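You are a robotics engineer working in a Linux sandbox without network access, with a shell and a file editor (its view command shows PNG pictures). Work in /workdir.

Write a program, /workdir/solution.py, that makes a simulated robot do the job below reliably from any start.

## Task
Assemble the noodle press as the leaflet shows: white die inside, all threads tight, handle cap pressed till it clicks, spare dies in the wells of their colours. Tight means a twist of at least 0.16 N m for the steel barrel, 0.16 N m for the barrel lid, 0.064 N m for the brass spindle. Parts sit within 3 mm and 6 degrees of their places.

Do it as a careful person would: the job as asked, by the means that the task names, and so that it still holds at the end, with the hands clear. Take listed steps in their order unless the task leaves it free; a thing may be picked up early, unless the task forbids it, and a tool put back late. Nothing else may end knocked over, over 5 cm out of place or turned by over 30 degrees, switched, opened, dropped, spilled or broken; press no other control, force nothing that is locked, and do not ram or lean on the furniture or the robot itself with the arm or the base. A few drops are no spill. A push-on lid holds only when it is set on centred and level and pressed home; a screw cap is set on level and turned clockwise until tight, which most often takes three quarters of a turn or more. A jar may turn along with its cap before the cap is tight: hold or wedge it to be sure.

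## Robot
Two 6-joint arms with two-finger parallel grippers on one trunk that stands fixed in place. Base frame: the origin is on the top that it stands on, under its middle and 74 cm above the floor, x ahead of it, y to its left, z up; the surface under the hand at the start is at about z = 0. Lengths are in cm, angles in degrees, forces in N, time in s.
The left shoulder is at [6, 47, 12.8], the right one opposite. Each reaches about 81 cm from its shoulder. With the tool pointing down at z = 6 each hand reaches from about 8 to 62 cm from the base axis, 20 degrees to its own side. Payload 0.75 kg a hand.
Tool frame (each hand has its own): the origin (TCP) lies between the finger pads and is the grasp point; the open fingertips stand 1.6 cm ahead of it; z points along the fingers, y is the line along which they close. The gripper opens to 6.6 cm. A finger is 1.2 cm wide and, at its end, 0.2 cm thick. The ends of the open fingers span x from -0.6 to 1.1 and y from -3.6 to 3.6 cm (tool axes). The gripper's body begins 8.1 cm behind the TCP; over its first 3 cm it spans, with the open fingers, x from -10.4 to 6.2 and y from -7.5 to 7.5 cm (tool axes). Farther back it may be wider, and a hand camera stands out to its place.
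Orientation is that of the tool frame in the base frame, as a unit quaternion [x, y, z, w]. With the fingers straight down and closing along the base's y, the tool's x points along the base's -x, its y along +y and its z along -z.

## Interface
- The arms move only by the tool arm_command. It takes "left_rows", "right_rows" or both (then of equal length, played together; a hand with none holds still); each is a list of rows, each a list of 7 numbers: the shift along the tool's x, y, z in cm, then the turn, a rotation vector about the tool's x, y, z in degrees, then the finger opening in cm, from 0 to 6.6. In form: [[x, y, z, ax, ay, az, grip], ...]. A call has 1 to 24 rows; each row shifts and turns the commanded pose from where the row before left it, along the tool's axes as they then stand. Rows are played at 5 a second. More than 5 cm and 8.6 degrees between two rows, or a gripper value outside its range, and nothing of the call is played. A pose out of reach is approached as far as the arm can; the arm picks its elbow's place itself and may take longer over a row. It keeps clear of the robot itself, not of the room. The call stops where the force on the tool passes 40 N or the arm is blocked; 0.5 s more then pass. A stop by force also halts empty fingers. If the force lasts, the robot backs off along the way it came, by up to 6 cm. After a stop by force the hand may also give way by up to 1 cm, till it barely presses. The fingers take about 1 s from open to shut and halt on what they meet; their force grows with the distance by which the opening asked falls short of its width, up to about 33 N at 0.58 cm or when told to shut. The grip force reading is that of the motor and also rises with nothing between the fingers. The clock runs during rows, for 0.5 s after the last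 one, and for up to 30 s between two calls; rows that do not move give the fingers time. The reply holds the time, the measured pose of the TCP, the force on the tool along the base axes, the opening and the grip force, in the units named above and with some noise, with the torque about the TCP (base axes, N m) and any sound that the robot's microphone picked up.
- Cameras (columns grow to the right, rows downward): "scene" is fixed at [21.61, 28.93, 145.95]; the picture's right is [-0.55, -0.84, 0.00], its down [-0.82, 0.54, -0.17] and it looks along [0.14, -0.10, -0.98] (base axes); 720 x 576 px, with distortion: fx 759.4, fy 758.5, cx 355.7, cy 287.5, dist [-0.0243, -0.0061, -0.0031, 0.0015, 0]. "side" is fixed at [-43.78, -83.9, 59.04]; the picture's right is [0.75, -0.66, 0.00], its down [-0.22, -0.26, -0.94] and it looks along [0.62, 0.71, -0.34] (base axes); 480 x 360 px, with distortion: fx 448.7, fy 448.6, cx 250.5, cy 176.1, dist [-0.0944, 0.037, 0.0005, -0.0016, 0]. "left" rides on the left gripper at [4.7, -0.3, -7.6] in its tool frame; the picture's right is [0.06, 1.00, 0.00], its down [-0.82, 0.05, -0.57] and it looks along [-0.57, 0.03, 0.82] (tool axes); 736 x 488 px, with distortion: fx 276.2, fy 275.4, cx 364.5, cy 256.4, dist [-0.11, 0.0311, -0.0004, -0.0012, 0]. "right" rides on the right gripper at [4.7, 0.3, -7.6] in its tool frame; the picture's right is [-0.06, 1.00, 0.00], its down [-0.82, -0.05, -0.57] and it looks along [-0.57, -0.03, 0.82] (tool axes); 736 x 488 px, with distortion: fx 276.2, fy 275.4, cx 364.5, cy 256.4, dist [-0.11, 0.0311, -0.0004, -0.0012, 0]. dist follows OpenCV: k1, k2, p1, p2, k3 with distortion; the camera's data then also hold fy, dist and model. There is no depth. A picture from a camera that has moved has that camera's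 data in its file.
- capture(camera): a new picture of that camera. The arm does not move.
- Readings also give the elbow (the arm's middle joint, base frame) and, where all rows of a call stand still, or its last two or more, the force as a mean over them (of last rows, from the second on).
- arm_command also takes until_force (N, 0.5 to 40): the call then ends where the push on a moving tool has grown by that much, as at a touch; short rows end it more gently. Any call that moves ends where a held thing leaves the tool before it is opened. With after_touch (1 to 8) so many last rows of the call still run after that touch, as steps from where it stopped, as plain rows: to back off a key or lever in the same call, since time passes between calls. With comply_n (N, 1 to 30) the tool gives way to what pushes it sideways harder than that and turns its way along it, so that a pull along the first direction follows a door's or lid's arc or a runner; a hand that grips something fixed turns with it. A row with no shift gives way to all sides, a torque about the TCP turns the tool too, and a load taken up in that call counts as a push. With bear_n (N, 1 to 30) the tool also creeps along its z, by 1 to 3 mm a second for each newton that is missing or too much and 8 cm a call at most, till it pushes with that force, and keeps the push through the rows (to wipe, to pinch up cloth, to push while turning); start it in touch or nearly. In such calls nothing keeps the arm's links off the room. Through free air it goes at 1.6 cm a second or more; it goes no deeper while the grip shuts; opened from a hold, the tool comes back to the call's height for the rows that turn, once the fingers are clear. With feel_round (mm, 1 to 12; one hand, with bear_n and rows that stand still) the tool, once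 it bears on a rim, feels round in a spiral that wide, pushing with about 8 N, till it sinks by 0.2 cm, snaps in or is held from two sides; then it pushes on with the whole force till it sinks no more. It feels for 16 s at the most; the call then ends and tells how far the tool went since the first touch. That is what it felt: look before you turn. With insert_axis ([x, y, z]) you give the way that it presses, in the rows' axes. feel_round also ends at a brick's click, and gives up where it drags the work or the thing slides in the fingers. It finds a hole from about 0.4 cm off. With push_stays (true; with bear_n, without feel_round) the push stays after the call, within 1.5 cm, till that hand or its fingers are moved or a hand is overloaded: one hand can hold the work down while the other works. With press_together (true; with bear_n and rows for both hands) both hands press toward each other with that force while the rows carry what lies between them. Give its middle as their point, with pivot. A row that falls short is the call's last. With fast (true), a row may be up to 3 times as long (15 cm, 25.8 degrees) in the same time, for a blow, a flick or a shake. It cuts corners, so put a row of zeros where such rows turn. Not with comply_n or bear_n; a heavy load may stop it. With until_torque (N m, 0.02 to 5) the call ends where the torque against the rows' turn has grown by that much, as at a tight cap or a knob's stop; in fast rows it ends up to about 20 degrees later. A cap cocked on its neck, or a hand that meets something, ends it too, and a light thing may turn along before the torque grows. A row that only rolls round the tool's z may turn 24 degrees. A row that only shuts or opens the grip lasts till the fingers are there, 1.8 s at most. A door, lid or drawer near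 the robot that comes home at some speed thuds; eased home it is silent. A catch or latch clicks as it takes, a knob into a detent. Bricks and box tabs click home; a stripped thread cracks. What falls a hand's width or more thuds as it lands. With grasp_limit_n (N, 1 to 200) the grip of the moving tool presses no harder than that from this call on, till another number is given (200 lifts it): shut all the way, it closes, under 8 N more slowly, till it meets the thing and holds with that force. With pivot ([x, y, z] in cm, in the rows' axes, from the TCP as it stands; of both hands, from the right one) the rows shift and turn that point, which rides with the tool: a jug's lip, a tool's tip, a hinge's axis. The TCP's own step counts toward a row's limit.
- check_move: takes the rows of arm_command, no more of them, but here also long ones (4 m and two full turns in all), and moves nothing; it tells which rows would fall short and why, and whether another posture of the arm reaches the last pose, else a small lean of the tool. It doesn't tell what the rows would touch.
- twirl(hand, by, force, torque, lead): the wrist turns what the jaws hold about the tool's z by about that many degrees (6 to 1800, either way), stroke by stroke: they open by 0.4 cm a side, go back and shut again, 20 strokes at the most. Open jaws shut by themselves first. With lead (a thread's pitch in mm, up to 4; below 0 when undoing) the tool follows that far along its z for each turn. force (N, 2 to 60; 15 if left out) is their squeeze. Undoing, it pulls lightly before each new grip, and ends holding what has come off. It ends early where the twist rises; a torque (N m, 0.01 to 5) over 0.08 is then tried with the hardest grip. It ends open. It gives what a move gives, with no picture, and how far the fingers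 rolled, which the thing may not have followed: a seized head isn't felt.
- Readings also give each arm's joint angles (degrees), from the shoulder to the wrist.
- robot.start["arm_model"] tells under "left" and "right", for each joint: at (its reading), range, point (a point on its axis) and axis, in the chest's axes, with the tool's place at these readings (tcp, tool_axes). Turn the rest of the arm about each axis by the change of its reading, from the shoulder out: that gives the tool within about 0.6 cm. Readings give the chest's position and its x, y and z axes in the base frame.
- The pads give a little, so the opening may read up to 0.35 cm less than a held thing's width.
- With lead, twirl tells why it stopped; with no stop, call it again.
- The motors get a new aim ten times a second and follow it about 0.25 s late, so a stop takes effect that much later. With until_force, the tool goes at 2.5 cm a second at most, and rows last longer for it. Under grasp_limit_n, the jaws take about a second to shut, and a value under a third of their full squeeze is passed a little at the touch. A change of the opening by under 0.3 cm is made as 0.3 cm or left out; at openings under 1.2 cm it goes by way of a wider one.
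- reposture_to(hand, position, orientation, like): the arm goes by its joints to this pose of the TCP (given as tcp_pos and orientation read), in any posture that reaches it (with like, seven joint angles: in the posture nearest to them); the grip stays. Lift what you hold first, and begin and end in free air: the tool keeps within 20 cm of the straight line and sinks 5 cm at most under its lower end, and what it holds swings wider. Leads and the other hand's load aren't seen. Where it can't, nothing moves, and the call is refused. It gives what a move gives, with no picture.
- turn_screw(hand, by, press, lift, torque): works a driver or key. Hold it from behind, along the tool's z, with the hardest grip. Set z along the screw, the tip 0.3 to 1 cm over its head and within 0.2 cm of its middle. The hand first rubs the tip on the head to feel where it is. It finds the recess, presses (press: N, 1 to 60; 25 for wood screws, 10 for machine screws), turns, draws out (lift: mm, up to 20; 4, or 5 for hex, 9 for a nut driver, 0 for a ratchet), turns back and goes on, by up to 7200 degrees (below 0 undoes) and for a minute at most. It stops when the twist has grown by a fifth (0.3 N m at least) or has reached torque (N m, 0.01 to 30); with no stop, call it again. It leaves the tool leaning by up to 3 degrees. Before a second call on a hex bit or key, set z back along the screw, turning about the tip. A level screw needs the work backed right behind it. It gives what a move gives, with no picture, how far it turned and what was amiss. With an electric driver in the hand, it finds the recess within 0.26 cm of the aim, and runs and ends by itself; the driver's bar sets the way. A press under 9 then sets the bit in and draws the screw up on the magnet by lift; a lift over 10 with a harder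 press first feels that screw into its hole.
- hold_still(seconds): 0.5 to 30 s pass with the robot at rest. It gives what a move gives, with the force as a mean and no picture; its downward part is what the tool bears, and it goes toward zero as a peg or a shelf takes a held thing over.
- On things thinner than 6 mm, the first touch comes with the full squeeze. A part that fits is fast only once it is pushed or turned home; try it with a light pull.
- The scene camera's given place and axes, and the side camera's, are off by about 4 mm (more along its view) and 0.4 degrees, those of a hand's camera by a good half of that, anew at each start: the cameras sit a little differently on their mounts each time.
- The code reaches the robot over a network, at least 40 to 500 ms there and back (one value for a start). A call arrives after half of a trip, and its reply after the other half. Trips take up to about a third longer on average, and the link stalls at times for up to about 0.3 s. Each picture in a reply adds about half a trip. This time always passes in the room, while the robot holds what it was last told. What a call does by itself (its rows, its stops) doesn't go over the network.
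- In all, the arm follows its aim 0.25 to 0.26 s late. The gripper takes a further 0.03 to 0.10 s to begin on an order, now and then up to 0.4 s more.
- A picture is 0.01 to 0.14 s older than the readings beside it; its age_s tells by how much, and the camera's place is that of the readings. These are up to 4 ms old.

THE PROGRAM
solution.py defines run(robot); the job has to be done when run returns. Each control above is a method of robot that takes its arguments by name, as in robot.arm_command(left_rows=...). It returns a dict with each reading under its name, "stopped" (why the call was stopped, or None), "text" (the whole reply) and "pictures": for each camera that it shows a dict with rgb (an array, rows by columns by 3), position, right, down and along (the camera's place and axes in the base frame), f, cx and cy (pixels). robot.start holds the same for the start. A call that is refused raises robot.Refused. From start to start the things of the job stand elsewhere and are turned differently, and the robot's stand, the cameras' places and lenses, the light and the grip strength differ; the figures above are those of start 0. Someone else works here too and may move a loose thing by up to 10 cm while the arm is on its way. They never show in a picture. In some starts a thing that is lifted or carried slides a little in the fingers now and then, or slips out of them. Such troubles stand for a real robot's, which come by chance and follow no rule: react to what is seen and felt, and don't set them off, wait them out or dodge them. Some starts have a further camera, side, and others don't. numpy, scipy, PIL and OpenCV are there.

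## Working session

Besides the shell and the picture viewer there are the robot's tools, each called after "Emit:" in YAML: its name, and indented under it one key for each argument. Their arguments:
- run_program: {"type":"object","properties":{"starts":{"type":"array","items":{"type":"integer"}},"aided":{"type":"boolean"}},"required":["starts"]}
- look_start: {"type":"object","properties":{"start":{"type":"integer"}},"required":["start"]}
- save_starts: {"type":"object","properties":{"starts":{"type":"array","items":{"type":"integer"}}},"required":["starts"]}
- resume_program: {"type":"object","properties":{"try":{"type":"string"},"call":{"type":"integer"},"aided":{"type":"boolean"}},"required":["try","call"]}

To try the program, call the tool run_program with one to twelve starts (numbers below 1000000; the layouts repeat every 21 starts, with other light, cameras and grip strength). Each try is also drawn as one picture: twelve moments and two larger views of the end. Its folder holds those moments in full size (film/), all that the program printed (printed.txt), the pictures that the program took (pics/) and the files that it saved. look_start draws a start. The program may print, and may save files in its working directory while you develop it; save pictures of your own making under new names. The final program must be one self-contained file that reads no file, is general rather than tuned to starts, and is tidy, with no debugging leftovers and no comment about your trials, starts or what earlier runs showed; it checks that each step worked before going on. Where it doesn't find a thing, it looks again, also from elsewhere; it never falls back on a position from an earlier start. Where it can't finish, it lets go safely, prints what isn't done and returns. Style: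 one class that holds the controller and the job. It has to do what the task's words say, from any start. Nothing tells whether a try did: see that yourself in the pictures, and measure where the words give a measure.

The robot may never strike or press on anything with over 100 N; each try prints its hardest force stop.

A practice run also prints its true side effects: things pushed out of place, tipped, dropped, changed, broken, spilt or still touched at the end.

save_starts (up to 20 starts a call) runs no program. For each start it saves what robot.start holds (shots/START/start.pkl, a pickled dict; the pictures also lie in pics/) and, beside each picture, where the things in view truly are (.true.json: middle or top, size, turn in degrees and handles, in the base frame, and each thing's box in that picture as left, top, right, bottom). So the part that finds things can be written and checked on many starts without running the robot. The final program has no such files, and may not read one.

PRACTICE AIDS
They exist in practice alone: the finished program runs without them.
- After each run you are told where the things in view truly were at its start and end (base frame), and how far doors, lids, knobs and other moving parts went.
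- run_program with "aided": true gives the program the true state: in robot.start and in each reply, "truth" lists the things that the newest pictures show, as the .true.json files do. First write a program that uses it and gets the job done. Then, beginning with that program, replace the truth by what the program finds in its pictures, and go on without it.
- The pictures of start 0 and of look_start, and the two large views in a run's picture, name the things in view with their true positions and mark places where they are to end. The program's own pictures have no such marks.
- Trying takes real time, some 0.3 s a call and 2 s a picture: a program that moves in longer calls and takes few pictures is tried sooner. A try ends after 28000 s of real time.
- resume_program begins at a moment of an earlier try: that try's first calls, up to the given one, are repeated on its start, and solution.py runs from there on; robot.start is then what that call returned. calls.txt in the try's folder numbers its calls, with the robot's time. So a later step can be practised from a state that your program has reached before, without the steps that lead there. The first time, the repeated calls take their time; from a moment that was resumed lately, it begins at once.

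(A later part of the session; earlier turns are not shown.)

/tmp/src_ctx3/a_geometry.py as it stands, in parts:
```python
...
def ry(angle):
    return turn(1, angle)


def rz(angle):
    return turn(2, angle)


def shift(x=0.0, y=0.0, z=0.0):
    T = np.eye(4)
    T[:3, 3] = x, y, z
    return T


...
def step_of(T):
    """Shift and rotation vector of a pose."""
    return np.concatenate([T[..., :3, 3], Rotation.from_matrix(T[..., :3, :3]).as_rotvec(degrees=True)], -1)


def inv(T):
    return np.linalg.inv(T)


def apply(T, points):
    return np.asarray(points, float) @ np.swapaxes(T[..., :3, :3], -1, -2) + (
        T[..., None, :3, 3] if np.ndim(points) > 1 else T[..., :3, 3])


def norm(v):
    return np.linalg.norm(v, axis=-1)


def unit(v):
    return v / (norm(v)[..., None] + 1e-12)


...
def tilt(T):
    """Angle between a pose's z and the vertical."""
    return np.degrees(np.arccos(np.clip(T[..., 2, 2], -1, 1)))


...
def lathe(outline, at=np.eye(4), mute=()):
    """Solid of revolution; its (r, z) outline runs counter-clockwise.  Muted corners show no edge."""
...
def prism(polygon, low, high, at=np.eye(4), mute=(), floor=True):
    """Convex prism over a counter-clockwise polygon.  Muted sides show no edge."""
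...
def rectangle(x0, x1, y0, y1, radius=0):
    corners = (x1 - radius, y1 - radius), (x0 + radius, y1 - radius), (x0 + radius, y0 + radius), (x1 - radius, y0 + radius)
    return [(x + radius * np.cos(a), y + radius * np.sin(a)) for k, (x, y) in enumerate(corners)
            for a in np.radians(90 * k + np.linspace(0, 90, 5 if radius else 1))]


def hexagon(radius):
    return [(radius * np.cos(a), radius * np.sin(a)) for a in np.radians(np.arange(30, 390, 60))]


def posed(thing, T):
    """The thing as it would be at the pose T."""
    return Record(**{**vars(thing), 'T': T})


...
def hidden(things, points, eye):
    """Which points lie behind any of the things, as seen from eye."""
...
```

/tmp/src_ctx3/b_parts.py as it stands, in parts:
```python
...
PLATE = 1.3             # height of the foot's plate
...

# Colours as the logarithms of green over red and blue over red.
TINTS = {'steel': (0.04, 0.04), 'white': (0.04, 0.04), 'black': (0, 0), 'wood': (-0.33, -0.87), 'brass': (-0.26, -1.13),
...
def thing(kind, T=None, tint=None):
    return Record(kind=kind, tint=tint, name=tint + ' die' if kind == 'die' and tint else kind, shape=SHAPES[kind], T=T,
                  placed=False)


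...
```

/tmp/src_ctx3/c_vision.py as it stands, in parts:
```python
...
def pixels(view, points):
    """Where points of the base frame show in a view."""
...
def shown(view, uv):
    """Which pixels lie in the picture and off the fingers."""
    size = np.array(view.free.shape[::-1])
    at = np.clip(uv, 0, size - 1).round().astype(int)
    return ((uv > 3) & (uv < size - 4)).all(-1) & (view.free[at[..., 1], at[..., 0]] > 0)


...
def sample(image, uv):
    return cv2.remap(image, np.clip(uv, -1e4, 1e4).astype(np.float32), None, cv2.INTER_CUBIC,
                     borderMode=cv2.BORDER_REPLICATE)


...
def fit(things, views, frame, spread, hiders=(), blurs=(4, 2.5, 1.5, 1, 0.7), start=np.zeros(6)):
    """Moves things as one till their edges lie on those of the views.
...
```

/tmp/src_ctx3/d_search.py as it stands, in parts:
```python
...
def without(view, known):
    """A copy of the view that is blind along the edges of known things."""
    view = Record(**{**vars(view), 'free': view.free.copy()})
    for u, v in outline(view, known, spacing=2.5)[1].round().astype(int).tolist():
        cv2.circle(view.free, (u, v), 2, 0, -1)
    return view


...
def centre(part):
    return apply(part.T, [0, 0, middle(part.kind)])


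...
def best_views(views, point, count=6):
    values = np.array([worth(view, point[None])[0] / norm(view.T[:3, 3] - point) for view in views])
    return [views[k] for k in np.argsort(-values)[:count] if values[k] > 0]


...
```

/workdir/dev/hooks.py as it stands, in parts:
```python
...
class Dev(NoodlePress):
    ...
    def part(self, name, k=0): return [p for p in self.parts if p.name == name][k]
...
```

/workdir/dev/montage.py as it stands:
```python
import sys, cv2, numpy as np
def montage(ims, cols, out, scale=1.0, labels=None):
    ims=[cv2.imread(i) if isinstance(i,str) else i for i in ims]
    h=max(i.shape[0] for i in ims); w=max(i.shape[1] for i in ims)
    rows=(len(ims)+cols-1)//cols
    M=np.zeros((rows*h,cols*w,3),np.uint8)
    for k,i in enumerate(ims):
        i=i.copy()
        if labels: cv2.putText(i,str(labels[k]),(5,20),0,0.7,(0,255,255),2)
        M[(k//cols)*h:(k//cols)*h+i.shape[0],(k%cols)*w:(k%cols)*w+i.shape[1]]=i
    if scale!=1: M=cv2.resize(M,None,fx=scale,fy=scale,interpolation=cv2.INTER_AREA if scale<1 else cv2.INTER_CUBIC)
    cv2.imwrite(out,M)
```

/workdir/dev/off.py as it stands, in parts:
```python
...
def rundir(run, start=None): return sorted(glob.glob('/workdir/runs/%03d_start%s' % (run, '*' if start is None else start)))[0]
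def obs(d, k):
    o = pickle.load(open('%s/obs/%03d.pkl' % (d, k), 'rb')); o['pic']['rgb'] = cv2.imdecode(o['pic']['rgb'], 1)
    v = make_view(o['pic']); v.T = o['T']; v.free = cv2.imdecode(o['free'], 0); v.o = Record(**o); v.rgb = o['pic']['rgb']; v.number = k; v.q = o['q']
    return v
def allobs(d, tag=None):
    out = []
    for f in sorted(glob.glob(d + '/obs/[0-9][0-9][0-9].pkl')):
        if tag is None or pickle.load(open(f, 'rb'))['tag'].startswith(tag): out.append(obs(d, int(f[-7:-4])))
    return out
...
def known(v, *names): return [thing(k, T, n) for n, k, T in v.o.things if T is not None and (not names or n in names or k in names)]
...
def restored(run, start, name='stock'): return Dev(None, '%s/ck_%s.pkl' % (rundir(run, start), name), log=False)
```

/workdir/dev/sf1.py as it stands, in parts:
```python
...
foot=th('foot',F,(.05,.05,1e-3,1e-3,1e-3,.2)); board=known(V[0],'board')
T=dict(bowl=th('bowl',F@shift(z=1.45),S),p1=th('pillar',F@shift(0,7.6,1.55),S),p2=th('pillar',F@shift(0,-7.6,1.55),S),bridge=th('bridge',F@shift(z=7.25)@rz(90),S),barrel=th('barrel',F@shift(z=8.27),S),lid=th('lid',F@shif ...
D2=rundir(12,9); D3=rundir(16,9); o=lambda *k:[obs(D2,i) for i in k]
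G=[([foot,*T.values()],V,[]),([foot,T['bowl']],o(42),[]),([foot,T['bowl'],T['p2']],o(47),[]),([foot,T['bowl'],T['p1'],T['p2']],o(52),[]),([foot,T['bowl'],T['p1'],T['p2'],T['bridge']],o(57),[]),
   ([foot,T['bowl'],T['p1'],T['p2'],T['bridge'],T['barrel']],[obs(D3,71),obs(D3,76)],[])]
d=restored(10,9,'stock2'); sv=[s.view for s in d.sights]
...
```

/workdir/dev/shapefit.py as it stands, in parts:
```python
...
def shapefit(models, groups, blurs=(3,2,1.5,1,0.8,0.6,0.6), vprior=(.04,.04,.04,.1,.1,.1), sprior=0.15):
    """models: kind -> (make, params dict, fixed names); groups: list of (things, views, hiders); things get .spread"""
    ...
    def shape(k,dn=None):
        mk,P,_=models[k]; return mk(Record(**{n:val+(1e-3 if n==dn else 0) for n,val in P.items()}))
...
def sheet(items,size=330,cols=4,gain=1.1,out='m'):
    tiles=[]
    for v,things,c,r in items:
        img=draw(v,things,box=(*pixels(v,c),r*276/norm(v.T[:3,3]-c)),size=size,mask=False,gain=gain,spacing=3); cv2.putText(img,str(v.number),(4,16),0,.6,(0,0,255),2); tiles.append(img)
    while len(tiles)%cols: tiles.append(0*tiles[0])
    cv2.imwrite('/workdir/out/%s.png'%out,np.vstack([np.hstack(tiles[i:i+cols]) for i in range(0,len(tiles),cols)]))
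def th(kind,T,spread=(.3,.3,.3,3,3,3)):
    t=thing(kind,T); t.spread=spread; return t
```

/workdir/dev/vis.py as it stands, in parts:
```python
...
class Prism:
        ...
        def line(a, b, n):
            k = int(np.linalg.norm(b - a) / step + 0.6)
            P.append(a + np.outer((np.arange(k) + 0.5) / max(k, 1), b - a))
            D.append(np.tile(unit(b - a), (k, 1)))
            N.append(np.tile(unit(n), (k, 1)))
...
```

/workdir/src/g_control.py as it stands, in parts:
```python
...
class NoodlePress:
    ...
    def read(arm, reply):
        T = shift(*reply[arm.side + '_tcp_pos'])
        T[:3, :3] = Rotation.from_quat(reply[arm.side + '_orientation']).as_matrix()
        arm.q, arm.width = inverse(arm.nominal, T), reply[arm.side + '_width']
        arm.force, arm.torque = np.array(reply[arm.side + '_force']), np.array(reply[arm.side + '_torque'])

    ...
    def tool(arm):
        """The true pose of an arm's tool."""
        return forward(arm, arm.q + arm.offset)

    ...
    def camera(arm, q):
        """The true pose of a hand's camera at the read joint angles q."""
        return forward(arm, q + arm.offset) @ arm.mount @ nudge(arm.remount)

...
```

View /workdir/out/m.png

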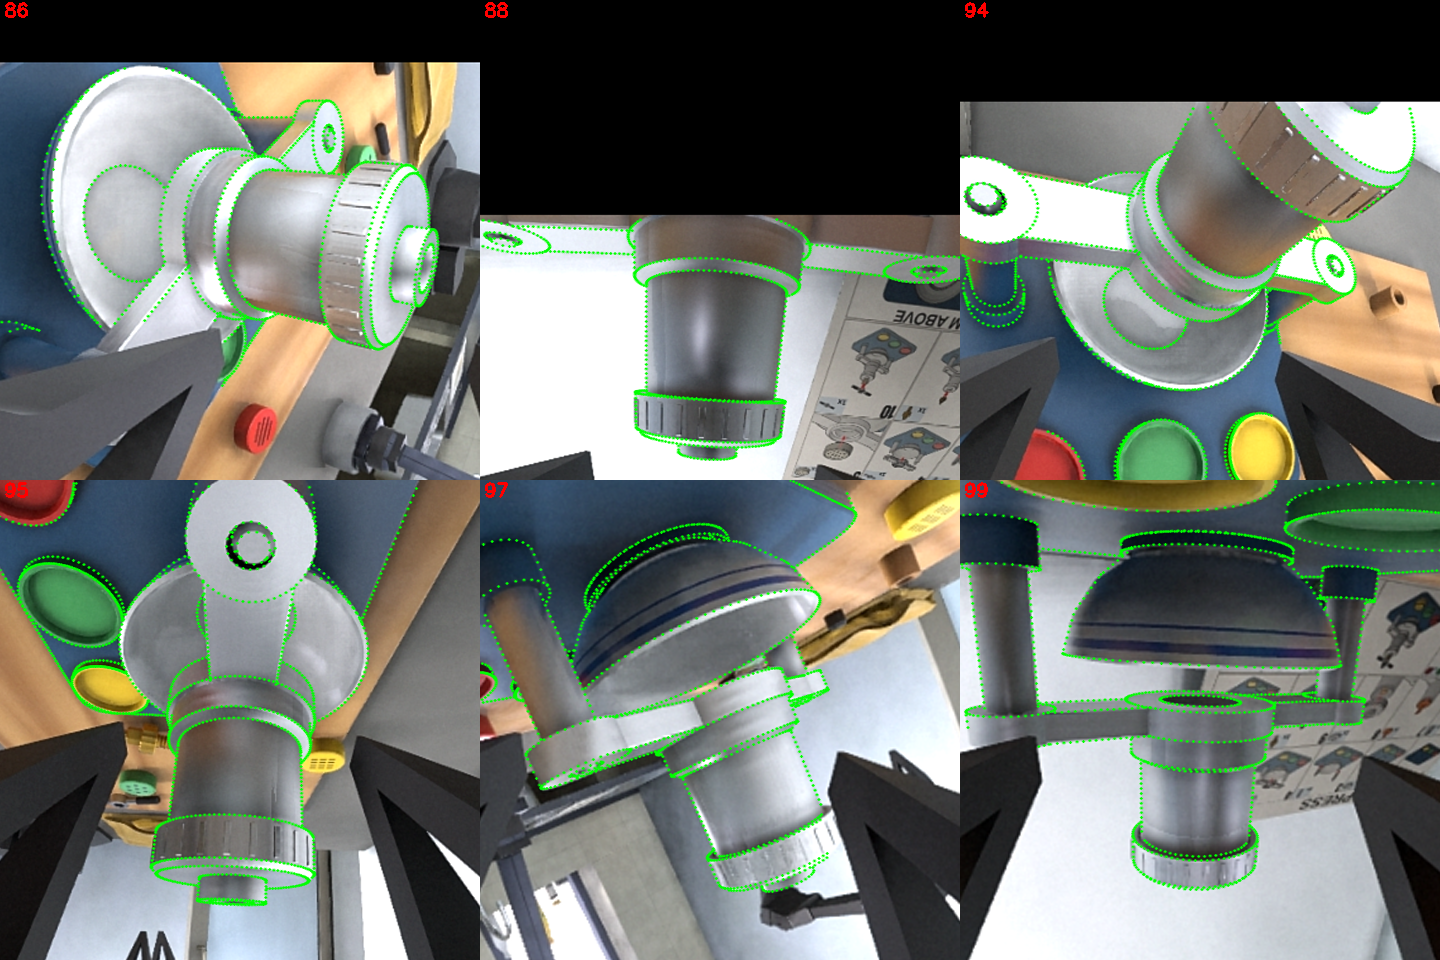

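```bash
cd /workdir/dev; cat >> shapefit.py <<'E'
def rzmap(views,T,r0,r1,z0,z1,hiders=(),scale=110,shape=None):
    R,Z=np.meshgrid(np.arange(r0,r1,0.02),np.arange(z1,z0,-0.02)); acc=np.zeros(R.shape); cnt=0
    for v in views:
        g=v.rgb.astype(np.float32); gx,gy=(cv2.Sobel(g,cv2.CV_32F,*o,scale=.125) for o in((1,0),(0,1))); m=cv2.blur(g.mean(2),(5,5))
        for a in np.radians(np.arange(0,360,10)):
            P=apply(T,np.stack([R*np.cos(a),R*np.sin(a),Z],-1).reshape(-1,3)).reshape(*R.shape,3); uv=pixels(v,P)
            t=unit(pixels(v,P+.01*(T[:3,:3]@[-np.sin(a),np.cos(a),0]))-uv); c=P[len(P)//2,P.shape[1]//2][None]
            if hiders and hidden(hiders,c,v.T[:3,3])[0]: continue
            sx,sy=sample(gx,uv),sample(gy,uv); e=np.sqrt(((-t[...,1:]*sx+t[...,:1]*sy)**2).mean(2))/(4+.06*sample(m,uv))
            acc+=e/(1+.5*e)*shown(v,uv)
    acc=acc-cv2.GaussianBlur(acc,(0,0),6)*.8; acc=(acc-acc.min())/np.ptp(acc)
    k=scale*.02; img=cv2.applyColorMap(cv2.resize(np.uint8(255*acc**1.5),None,fx=k,fy=k,interpolation=cv2.INTER_CUBIC),cv2.COLORMAP_INFERNO)
    px=lambda r,z:(int((r-r0+.01)*scale),int((z1-z+.01)*scale))
    for r in np.arange(np.ceil(r0*2)/2,r1,.5): cv2.line(img,px(r,z0),px(r,z0+.1),(255,255,255)); cv2.putText(img,'%g'%r,px(r,z0+.12),0,.35,(255,255,255))
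    for z in np.arange(np.ceil(z0*2)/2,z1,.5): cv2.line(img,px(r0,z),px(r0+.1,z),(255,255,255)); cv2.putText(img,'%g'%z,px(r0+.1,z),0,.35,(255,255,255))
    pk=np.argwhere((acc==cv2.dilate(acc,np.ones((7,7))))&(acc>.45)); pk=sorted(pk,key=lambda ij:-acc[tuple(ij)])[:8]
    print(' peaks',' '.join('(%.2f,%.2f)%.1f'%(R[i,j],Z[i,j],acc[i,j]) for i,j in pk))
    return img
def side(*imgs,out='m'):
    h=max(i.shape[0] for i in imgs); cv2.imwrite('/workdir/out/%s.png'%out,np.hstack([np.pad(i,((0,h-i.shape[0]),(0,6),(0,0))) for i in imgs]))
E
cat >> sf1.py <<'E'
F2=foot.T; sv=[v for v in sv if setattr(v,'rgb',v.image) or 1]
vb=G[1][1]+G[2][1]+G[3][1]+G[4][1]+V
ims=[rzmap(sv+vb[:4],F2@shift(-8.8,0),1.7,3,0.9,2.4),rzmap(sv,F2,2.5,3.7,.9,2.4),rzmap(vb,F2,4.4,6,4.4,6.2),rzmap(vb,F2,1.8,3.4,1.3,3)]
side(*ims)
E
sed -i 's/^sheet(/#sheet(/' sf1.py; python3 sf1.py | tail -4
cat > sf2.py <<'E'
exec(open('/workdir/dev/shapefit.py').read())
D=rundir(17,9); D2=rundir(12,9); D3=rundir(16,9); d=restored(10,9,'stock2')
for v in d.views: v.T=d.camera(v.arm,v.q); v.number=0; v.rgb=v.image
ims=[]
for name,extra,box in (('barrel',[obs(D2,63)],(1.8,3.3,0.5,6.3)),('bridge',[obs(D2,53)],(1.2,3.4,-.2,2.2)),('piston',[obs(D3,72)],(0,2.5,-.2,4.2)),('green die',allobs(D,'green'),(1.4,2.5,-.3,2)),('cap',allobs(D,'cap'),(0,1.4,-.3,2))):
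    p=d.part(name); T=shift(*p.T[:2,3],1.2); V=best_views(d.views,centre(p),8)*(len(extra)<3)+extra
    f=fit([posed(p,T)],V,T,[.3,.3,.001,.001,.001,.001]); T=f.motion@T; print(name,f.score,f.step)
    ims.append(rzmap(V+extra*3*(len(extra)<3),T,*box,scale=90))
side(*ims,out='m1')
E
python3 sf2.py
```

```text
 peaks (2.52,1.86)1.0 (2.26,1.84)0.7 (2.56,1.46)0.7 (2.16,1.44)0.6 (2.30,2.08)0.5 (2.40,1.16)0.5
 peaks (3.12,1.58)1.0 (3.00,1.78)1.0 (3.26,1.76)0.8 (3.30,1.40)0.8 (2.94,1.34)0.7 (3.14,1.14)0.6 (2.78,2.00)0.6 (2.78,0.92)0.5
 peaks (5.52,5.36)1.0 (5.32,5.50)0.6 (5.48,5.08)0.5
 peaks (2.44,1.94)1.0 (2.22,1.52)0.7 (2.28,1.62)0.7 (2.36,1.76)0.7 (3.26,1.38)0.6 (2.64,1.56)0.6 (2.42,1.64)0.6 (2.10,3.00)0.5
barrel 0.7213650123990131 [ 0.06  0.06 -0.    0.   -0.    0.  ]
 peaks (2.26,5.88)1.0 (2.88,1.04)0.8 (2.36,5.96)0.8 (2.18,0.90)0.7 (2.52,5.84)0.7 (2.44,5.78)0.7 (2.52,5.42)0.7 (2.34,0.52)0.6
bridge 0.5245901902194974 [-0.01  0.01 -0.   -0.   -0.   -0.  ]
 peaks (1.68,1.04)1.0 (3.10,1.06)0.8 (2.26,1.76)0.7 (1.58,0.34)0.6 (2.46,1.74)0.6 (2.42,1.38)0.5 (2.16,1.08)0.5 (2.50,1.16)0.5
piston 0.7381904085791493 [ 0.    0.01 -0.    0.   -0.    0.  ]
 peaks (2.10,0.72)1.0 (0.70,3.64)0.8 (0.64,3.80)0.8 (1.98,1.10)0.6 (0.00,0.96)0.5
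green die 0.6312560103527792 [-0.01 -0.01 -0.    0.    0.    0.  ]
 peaks (2.12,1.44)1.0 (2.12,0.10)0.5
cap 0.6273617344358786 [ 0.01 -0.01 -0.    0.   -0.    0.  ]
 peaks (1.00,1.12)1.0 (0.70,1.42)0.9 (1.00,-0.06)0.8 (0.00,2.00)0.6 (0.02,1.74)0.5 (0.26,1.82)0.5
```

View /workdir/out/m.png

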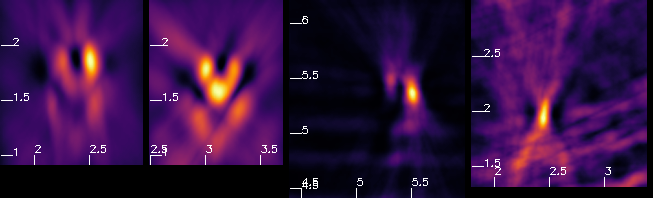

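View /workdir/out/m1.png

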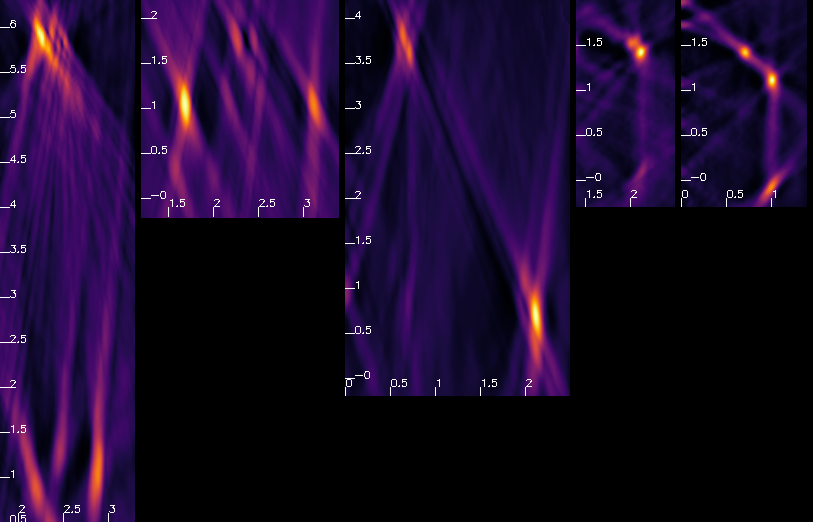

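```bash
cd /workdir/dev; cat > sf3.py <<'E'
exec(open('/workdir/dev/shapefit.py').read())
D=rundir(17,9); D2=rundir(12,9); D3=rundir(16,9); d=restored(10,9,'stock2')
for v in d.views: v.T=d.camera(v.arm,v.q); v.number=0; v.rgb=v.image
M={}
M['spindle']=(lambda p:[lathe([(0,0),(p.r0,0),(p.rt,p.z0),(p.rt,p.z1),(p.R,p.z1),(p.R,p.z2),(0,p.z2)],mute=[2,3]),prism(hexagon(p.hx),p.z2,p.z3),lathe([(0,p.z3),(p.tip,p.z3),(p.tip,p.z4),(p.r5,p.H),(0,p.H)])],dict(r0=.41,rt=.58,z0=.25,z1=2.65,R=1.28,z2=3.84,hx=.73,z3=4.91,tip=.41,z4=5.55,r5=.27,H=5.8),['z1'])
V=allobs(D,'spindle'); p=d.part('spindle'); T=p.T
f=fit([p],V,shift(*centre(p)),[.5,.5,.2,10,10,10],blurs=(8,5,3,2,1)); T=f.motion@T; print(f.score,f.step)
sc=[]
for a in range(0,60,5):
    t=thing('spindle',T@rz(a)); t.shape=[prism(hexagon(.73),3.84,4.91)]; sc.append(fit([t],V,t.T,[.02,.02,.02,.1,.1,1],[],(1,.7)).score)
print(np.array(sc)); s=th('spindle',T@rz(5*np.argmax(sc)))
shapefit(M,[([s],V,[])]); print(centre(s),tilt(s.T))
items=[(v,[s],centre(s),3.4) for v in (V[0],V[2],V[5],V[7])]
def rod(p): return [(0,1.2),(p.r,1.2),(p.r,p.a),(p.g,p.a),(p.g,p.b),(p.e,p.L),(0,p.L)]
M={'handle':(lambda p:[lathe([(.7,0),(p.R,0),(p.R,p.H),(.7,p.H)],mute=[0,3]),*[lathe(rod(p),shift(z=p.zc)@ry(a),mute=[1]) for a in (-90,90)]],dict(R=1.25,H=1.2,zc=.6,r=.44,a=2.6,g=.56,b=5.6,e=.36,L=5.8),[])}
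V=allobs(D,'handle'); h=th('handle',d.part('handle').T); shapefit(M,[([h],V,[])]); print(h.T[:3,3],tilt(h.T))
items+=[(v,[],centre(h),3.4) for v in V[:4]]
sheet(items)
M={'piston':(lambda p:[lathe([(0,0),(p.R-p.c,0),(p.R,p.h0),(p.R,p.h1),(p.R-p.c,p.h2),(p.r,p.h2),(p.r,p.z),(p.r2,p.H),(0,p.H)])],dict(R=2.1,c=.12,h0=.12,h1=.8,h2=1,r=.7,z=3.65,r2=.6,H=3.8),['H','R'])}
p=d.part('piston'); a=th('piston',shift(*p.T[:2,3],1.2),(.3,.3,.05,.01,.01,.01)); G=[([a],best_views(d.views,centre(p),8)+[obs(D3,72)],[])]
v=obs(D3,73); b=th('piston',v.o.tool@shift(-.25)@v.o.hold,(.3,.1,.2,2,3,2)); G.append(([b],[v],[]))
shapefit(M,G); print(step_of(inv(v.o.tool)@b.T@inv(v.o.hold)))
M={'die':(lambda p:[lathe([(0,0),(p.r0,0),(p.R,p.h0),(p.R,p.h1),(p.r2,p.H),(0,p.H)])],dict(r0=2,R=2.1,h0=.1,h1=1.5,r2=2,H=1.6),['H','r0'])}
a=th('die',d.part('green die').T); shapefit(M,[([a],allobs(D,'green'),[])]); print(a.T[:3,3])
E
python3 sf3.py
```

```text
0.5463013781594483 [ 0.1   0.27 -0.07 -0.28 -0.96  0.26]
[0.39 0.47 0.5  0.5  0.47 0.36 0.32 0.31 0.33 0.32 0.31 0.33]
spindle score 0.62 r0=0.393(-0.02~0.01) rt=0.581(+0.00~0.00) z0=0.269(+0.02~0.03) R=1.280(-0.00~0.00) z2=3.799(-0.04~0.01) hx=0.755(+0.03~0.00) z3=4.947(+0.04~0.01) tip=0.384(-0.03~0.01) z4=5.736(+0.19~0.02) r5=0.294(+0.02~0.01) H=5.849(+0.05~0.01)
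 view rms [0.01 0.02 0.02 0.03 0.02 0.02]
[34.17 -4.82  2.41] 90.21517046527114
handle score 0.76 R=1.254(+0.00~0.00) H=1.202(+0.00~0.01) zc=0.606(+0.01~0.01) r=0.445(+0.00~0.00) a=2.605(+0.01~0.01) g=0.570(+0.01~0.00) b=5.623(+0.02~0.01) e=0.392(+0.03~0.01) L=5.818(+0.02~0.01)
 view rms [0.01 0.01 0.02 0.02 0.03 0.02]
[ 25.91 -22.88   1.11] 0.1181048790396798
piston score 0.76 c=0.008(-0.11~0.01) h0=0.285(+0.16~0.07) h1=0.734(-0.07~0.06) h2=0.762(-0.24~0.03) r=0.685(-0.01~0.01) z=3.654(+0.00~0.06) r2=0.629(+0.03~0.01)
 view rms [0.01 0.01 0.01 0.03 0.02 0.01]
 view rms [0.02 0.   0.01 0.   0.03 0.01]
[-0.06  0.14 -0.1  -0.05  0.86 -0.  ]
die score 0.80 R=2.104(+0.00~0.01) h0=0.223(+0.12~0.02) h1=1.492(-0.01~0.14) r2=2.111(+0.11~0.00)
 view rms [0.02 0.01 0.01 0.06 0.02 0.01]
[ 30.21 -15.67   1.01]
```

View /workdir/out/m.png

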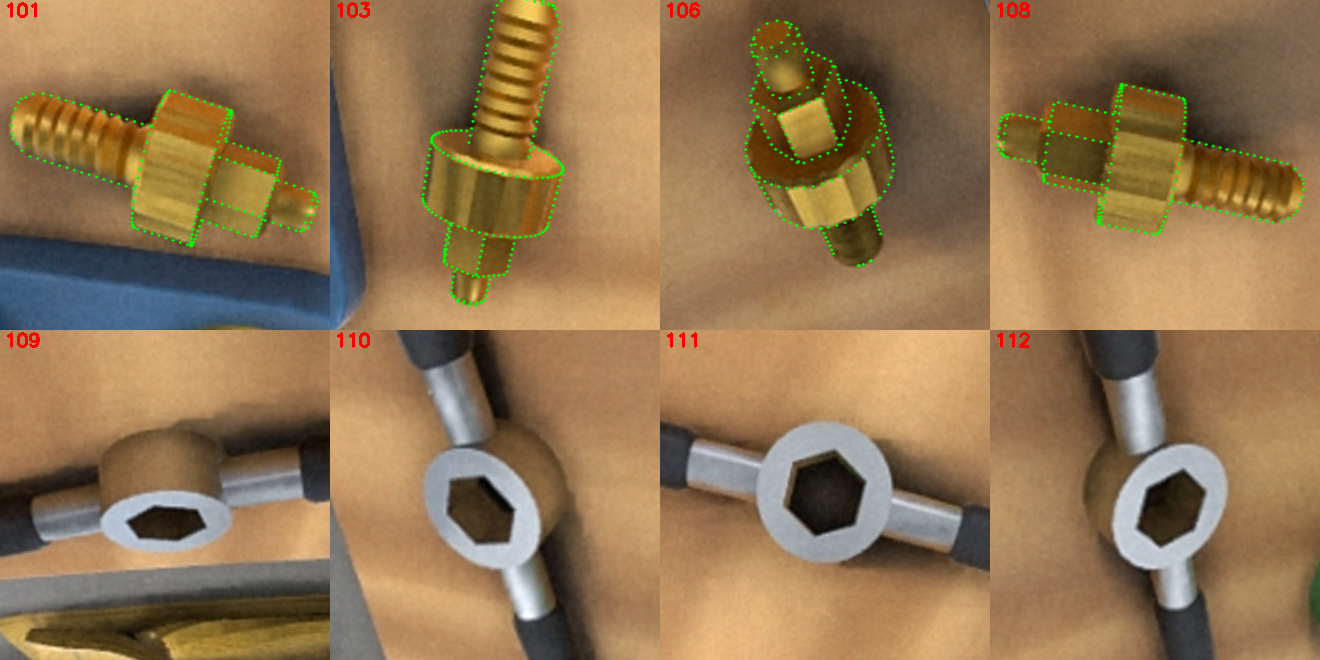

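```bash
cd /workdir; python3 - <<'E'
p='src/b_parts.py'; s=open(p).read()
a=s.index('PLATE = '); b=s.index('# Colours as')
s=s[:a]+'''PLATE = 1.38            # height of the foot's plate
SPAN = 7.6              # from the press's axis to each pillar
WELLS = {'red': (-8.8, 6.6), 'green': (-8.8, 0), 'yellow': (-8.8, -6.6)}
ROD = [(0, 1.2), (0.44, 1.2), (0.44, 2.6), (0.57, 2.6), (0.57, 5.62), (0.39, 5.8), (0, 5.8)]
SHAFT = [(0, 0), (0.39, 0), (0.58, 0.27), (0.58, 2.65), (1.28, 2.65), (1.28, 3.8)]
TIP = [(0.39, 4.95), (0.39, 5.7), (0.29, 5.85), (0, 5.85)]

# Each shape stands on its origin, the way up that it has in the press; the foot's origin is on the press's axis.
SHAPES = {
    'board': [prism(rectangle(-17, 17, -37, 37), 0, 1.2, floor=False)],
    'foot': [prism(rectangle(-11.8, 6, -9.98, 9.98, 1.8), 0, 1.24, floor=False),
             lathe([(3.01, PLATE), (3.25, PLATE), (3.25, 1.77), (3.01, 1.77)]),
             *[lathe([(0.62, PLATE), (1.26, PLATE), (1.26, 2.66), (0.62, 2.66)], shift(0, y), mute=[0])
               for y in (-SPAN, SPAN)],
             *[lathe([(0, PLATE), (2.51, PLATE), (2.51, 1.85), (2.26, 1.85), (2.26, 1.44), (0, 1.44)], shift(*xy))
               for xy in WELLS.values()]],
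    'holder': [lathe([(0.6, 0), (1.25, 0), (1.25, 2.2), (0.6, 2.2)], mute=[0])],
    'bowl': [lathe([(0, 0), (2.72, 0), (2.77, 0.25), (3.99, 1.17), (4.99, 2.47), (5.51, 3.97), (5.32, 4.1),
                    (4.69, 2.57), (3.69, 1.37), (2.44, 0.55), (0, 0.55)])],
    'pillar': [lathe([(0, 0), (0.38, 0), (0.51, 0.25), (0.51, 1.19), (0.9, 1.19), (0.9, 5.71), (0.51, 5.71),
                      (0.51, 6.65), (0.38, 6.9), (0, 6.9)])],
    'bridge': [lathe([(1.68, 0), (3.1, 0), (3.1, 1.07), (2.46, 1.07), (2.46, 1.76), (2.26, 1.76), (2.26, 1.05),
                      (1.68, 1.05)]),
               *[lathe([(0.57, 0), (1.5, 0), (1.5, 1.07), (0.57, 1.07)], shift(x)) for x in (-SPAN, SPAN)],
               *[prism(rectangle(x, x + 4, -1.17, 1.17), 0, 1.071, mute=[1, 3]) for x in (-6.7, 2.7)]],
    'die': [lathe([(0, 0), (2, 0), (2.1, 0.1), (2.1, 1.5), (2, 1.6), (0, 1.6)], mute=[4])],
    'barrel': [lathe([(2.55, 0), (2.9, 0), (2.9, 1.12), (2.5, 1.32), (2.5, 5.8), (2.26, 5.8), (2.26, 0.9),
                      (2.55, 0.9)])],
    'piston': [lathe([(0, 0), (2, 0), (2.1, 0.1), (2.1, 0.78), (0.69, 0.78), (0.69, 3.66), (0.6, 3.8), (0, 3.8)])],
    'lid': [lathe([(2.55, 0), (2.9, 0), (2.9, 1.3), (2.7, 1.5), (1.2, 1.5), (1.2, 2.3), (0.77, 2.3), (0.77, 0.85),
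                   (2.55, 0.85)], mute=[7])],
    'spindle': [lathe([*SHAFT, (0.7, 3.8), (0.7, 4.95), *TIP], mute=[2, 3])],
    'hexagon': [lathe([*SHAFT, (0, 3.8)], mute=[2, 3]), prism(hexagon(0.755), 3.8, 4.95), lathe([(0, 4.95), *TIP])],
    'handle': [lathe([(0.74, 0), (1.25, 0), (1.25, 1.2), (0.74, 1.2)], mute=[0]),
               *[lathe(ROD, shift(z=0.6) @ ry(a), mute=[1]) for a in (-90, 90)]],
    'cap': [lathe([(0, 0), (1, 0), (1, 1.2), (0.7, 1.5), (0, 1.5)])],
}

'''+s[b:]
open(p,'w').write(s)
E
cd dev; cat > /tmp/a.py <<'E'
exec(open('/workdir/dev/off.py').read())
for run,pairs in ((12,[(39,40),(44,45),(49,50),(54,55),(59,60),(64,65)]),(16,[(73,74),(78,79)])):
  D=rundir(run,9)
  for pair in pairs:
    v0=obs(D,pair[0]); hold=v0.o.hold; kind=v0.o.held.split()[-1]
    for k in pair:
        v=obs(D,k); tool=v.o.tool; part=thing(kind,tool@hold); t0=time.time()
        others=[t for t in known(v) if norm(t.T[:3,3]-part.T[:3,3])>0.9 and t.kind!='board' and norm(t.T[:3,3]-part.T[:3,3])<25]
        w=without(v,others); res=[]
        for st in [(0,0,0),(.35,0,0),(-.35,0,0),(0,.35,0),(0,-.35,0),(0,0,8),(0,0,-8)]:
            f=fit([part],[v],tool@shift(z=1),[.25,.1,.2,1,5,1],(),(4,2.5,1.5,1,.7,.6),np.array([st[0],0,st[1],0,st[2],0]))
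            if not any(norm((f.step-r.step)*[1,1,1,.05,.05,.05])<.1 for r in res): res.append(f)
        res.sort(key=lambda f:-f.score)
        print(k,kind,'%.1fs'%(time.time()-t0),' | '.join('%.2f %s'%(f.score,f.step[[0,1,2,4]]) for f in res[:3]))
E
python3 /tmp/a.py
```

```text
39 bowl 0.1s 0.80 [-0.33 -0.02  0.38  1.43] | 0.60 [-0.15  0.02  0.08 -0.91]
40 bowl 0.1s 0.81 [-0.33 -0.02  0.37  1.41] | 0.63 [-0.16  0.03  0.07 -0.65]
44 pillar 0.1s 0.74 [-0.08  0.1   0.05  0.91] | 0.56 [ 0.03  0.09  0.28 -1.64]
45 pillar 0.1s 0.74 [-0.06  0.09  0.03  0.9 ]
49 pillar 0.1s 0.56 [-0.04  0.06 -0.12 -2.85] | 0.40 [0.15 0.08 0.1  6.27]
50 pillar 0.1s 0.71 [-0.04  0.06 -0.12 -2.99] | 0.51 [0.23 0.01 0.02 7.79] | 0.47 [0.17 0.04 0.18 8.62]
54 bridge 0.2s 0.73 [ 0.01 -0.03  0.04 -0.65]
55 bridge 0.2s 0.74 [ 0.01 -0.03  0.04 -0.7 ]
59 die 0.0s 0.73 [-0.01  0.01  0.14 -0.53]
60 die 0.1s 0.71 [-0.01  0.01  0.14 -0.31]
64 barrel 0.1s 0.70 [-0.12  0.09  0.23 -1.4 ] | 0.48 [ 0.2   0.02 -0.09  2.83] | 0.46 [-0.05  0.02  0.12  3.82]
65 barrel 0.1s 0.71 [-0.12  0.09  0.22 -1.49] | 0.65 [-0.18  0.09  0.27 -0.03]
73 piston 0.1s 0.70 [-0.01  0.16 -0.13 -0.12] | 0.64 [-0.03  0.06 -0.05 12.33] | 0.62 [-0.04  0.16 -0.06  3.16]
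74 piston 0.1s 0.81 [-0.02  0.17 -0.11 -0.76] | 0.55 [ 0.23  0.11 -0.38 12.53] | 0.47 [ 0.26  0.11 -0.49  8.3 ]
78 lid 0.1s 0.77 [-0.02 -0.01  0.04 -0.3 ]
79 lid 0.1s 0.80 [-0.02 -0.01  0.04 -0.37]
```

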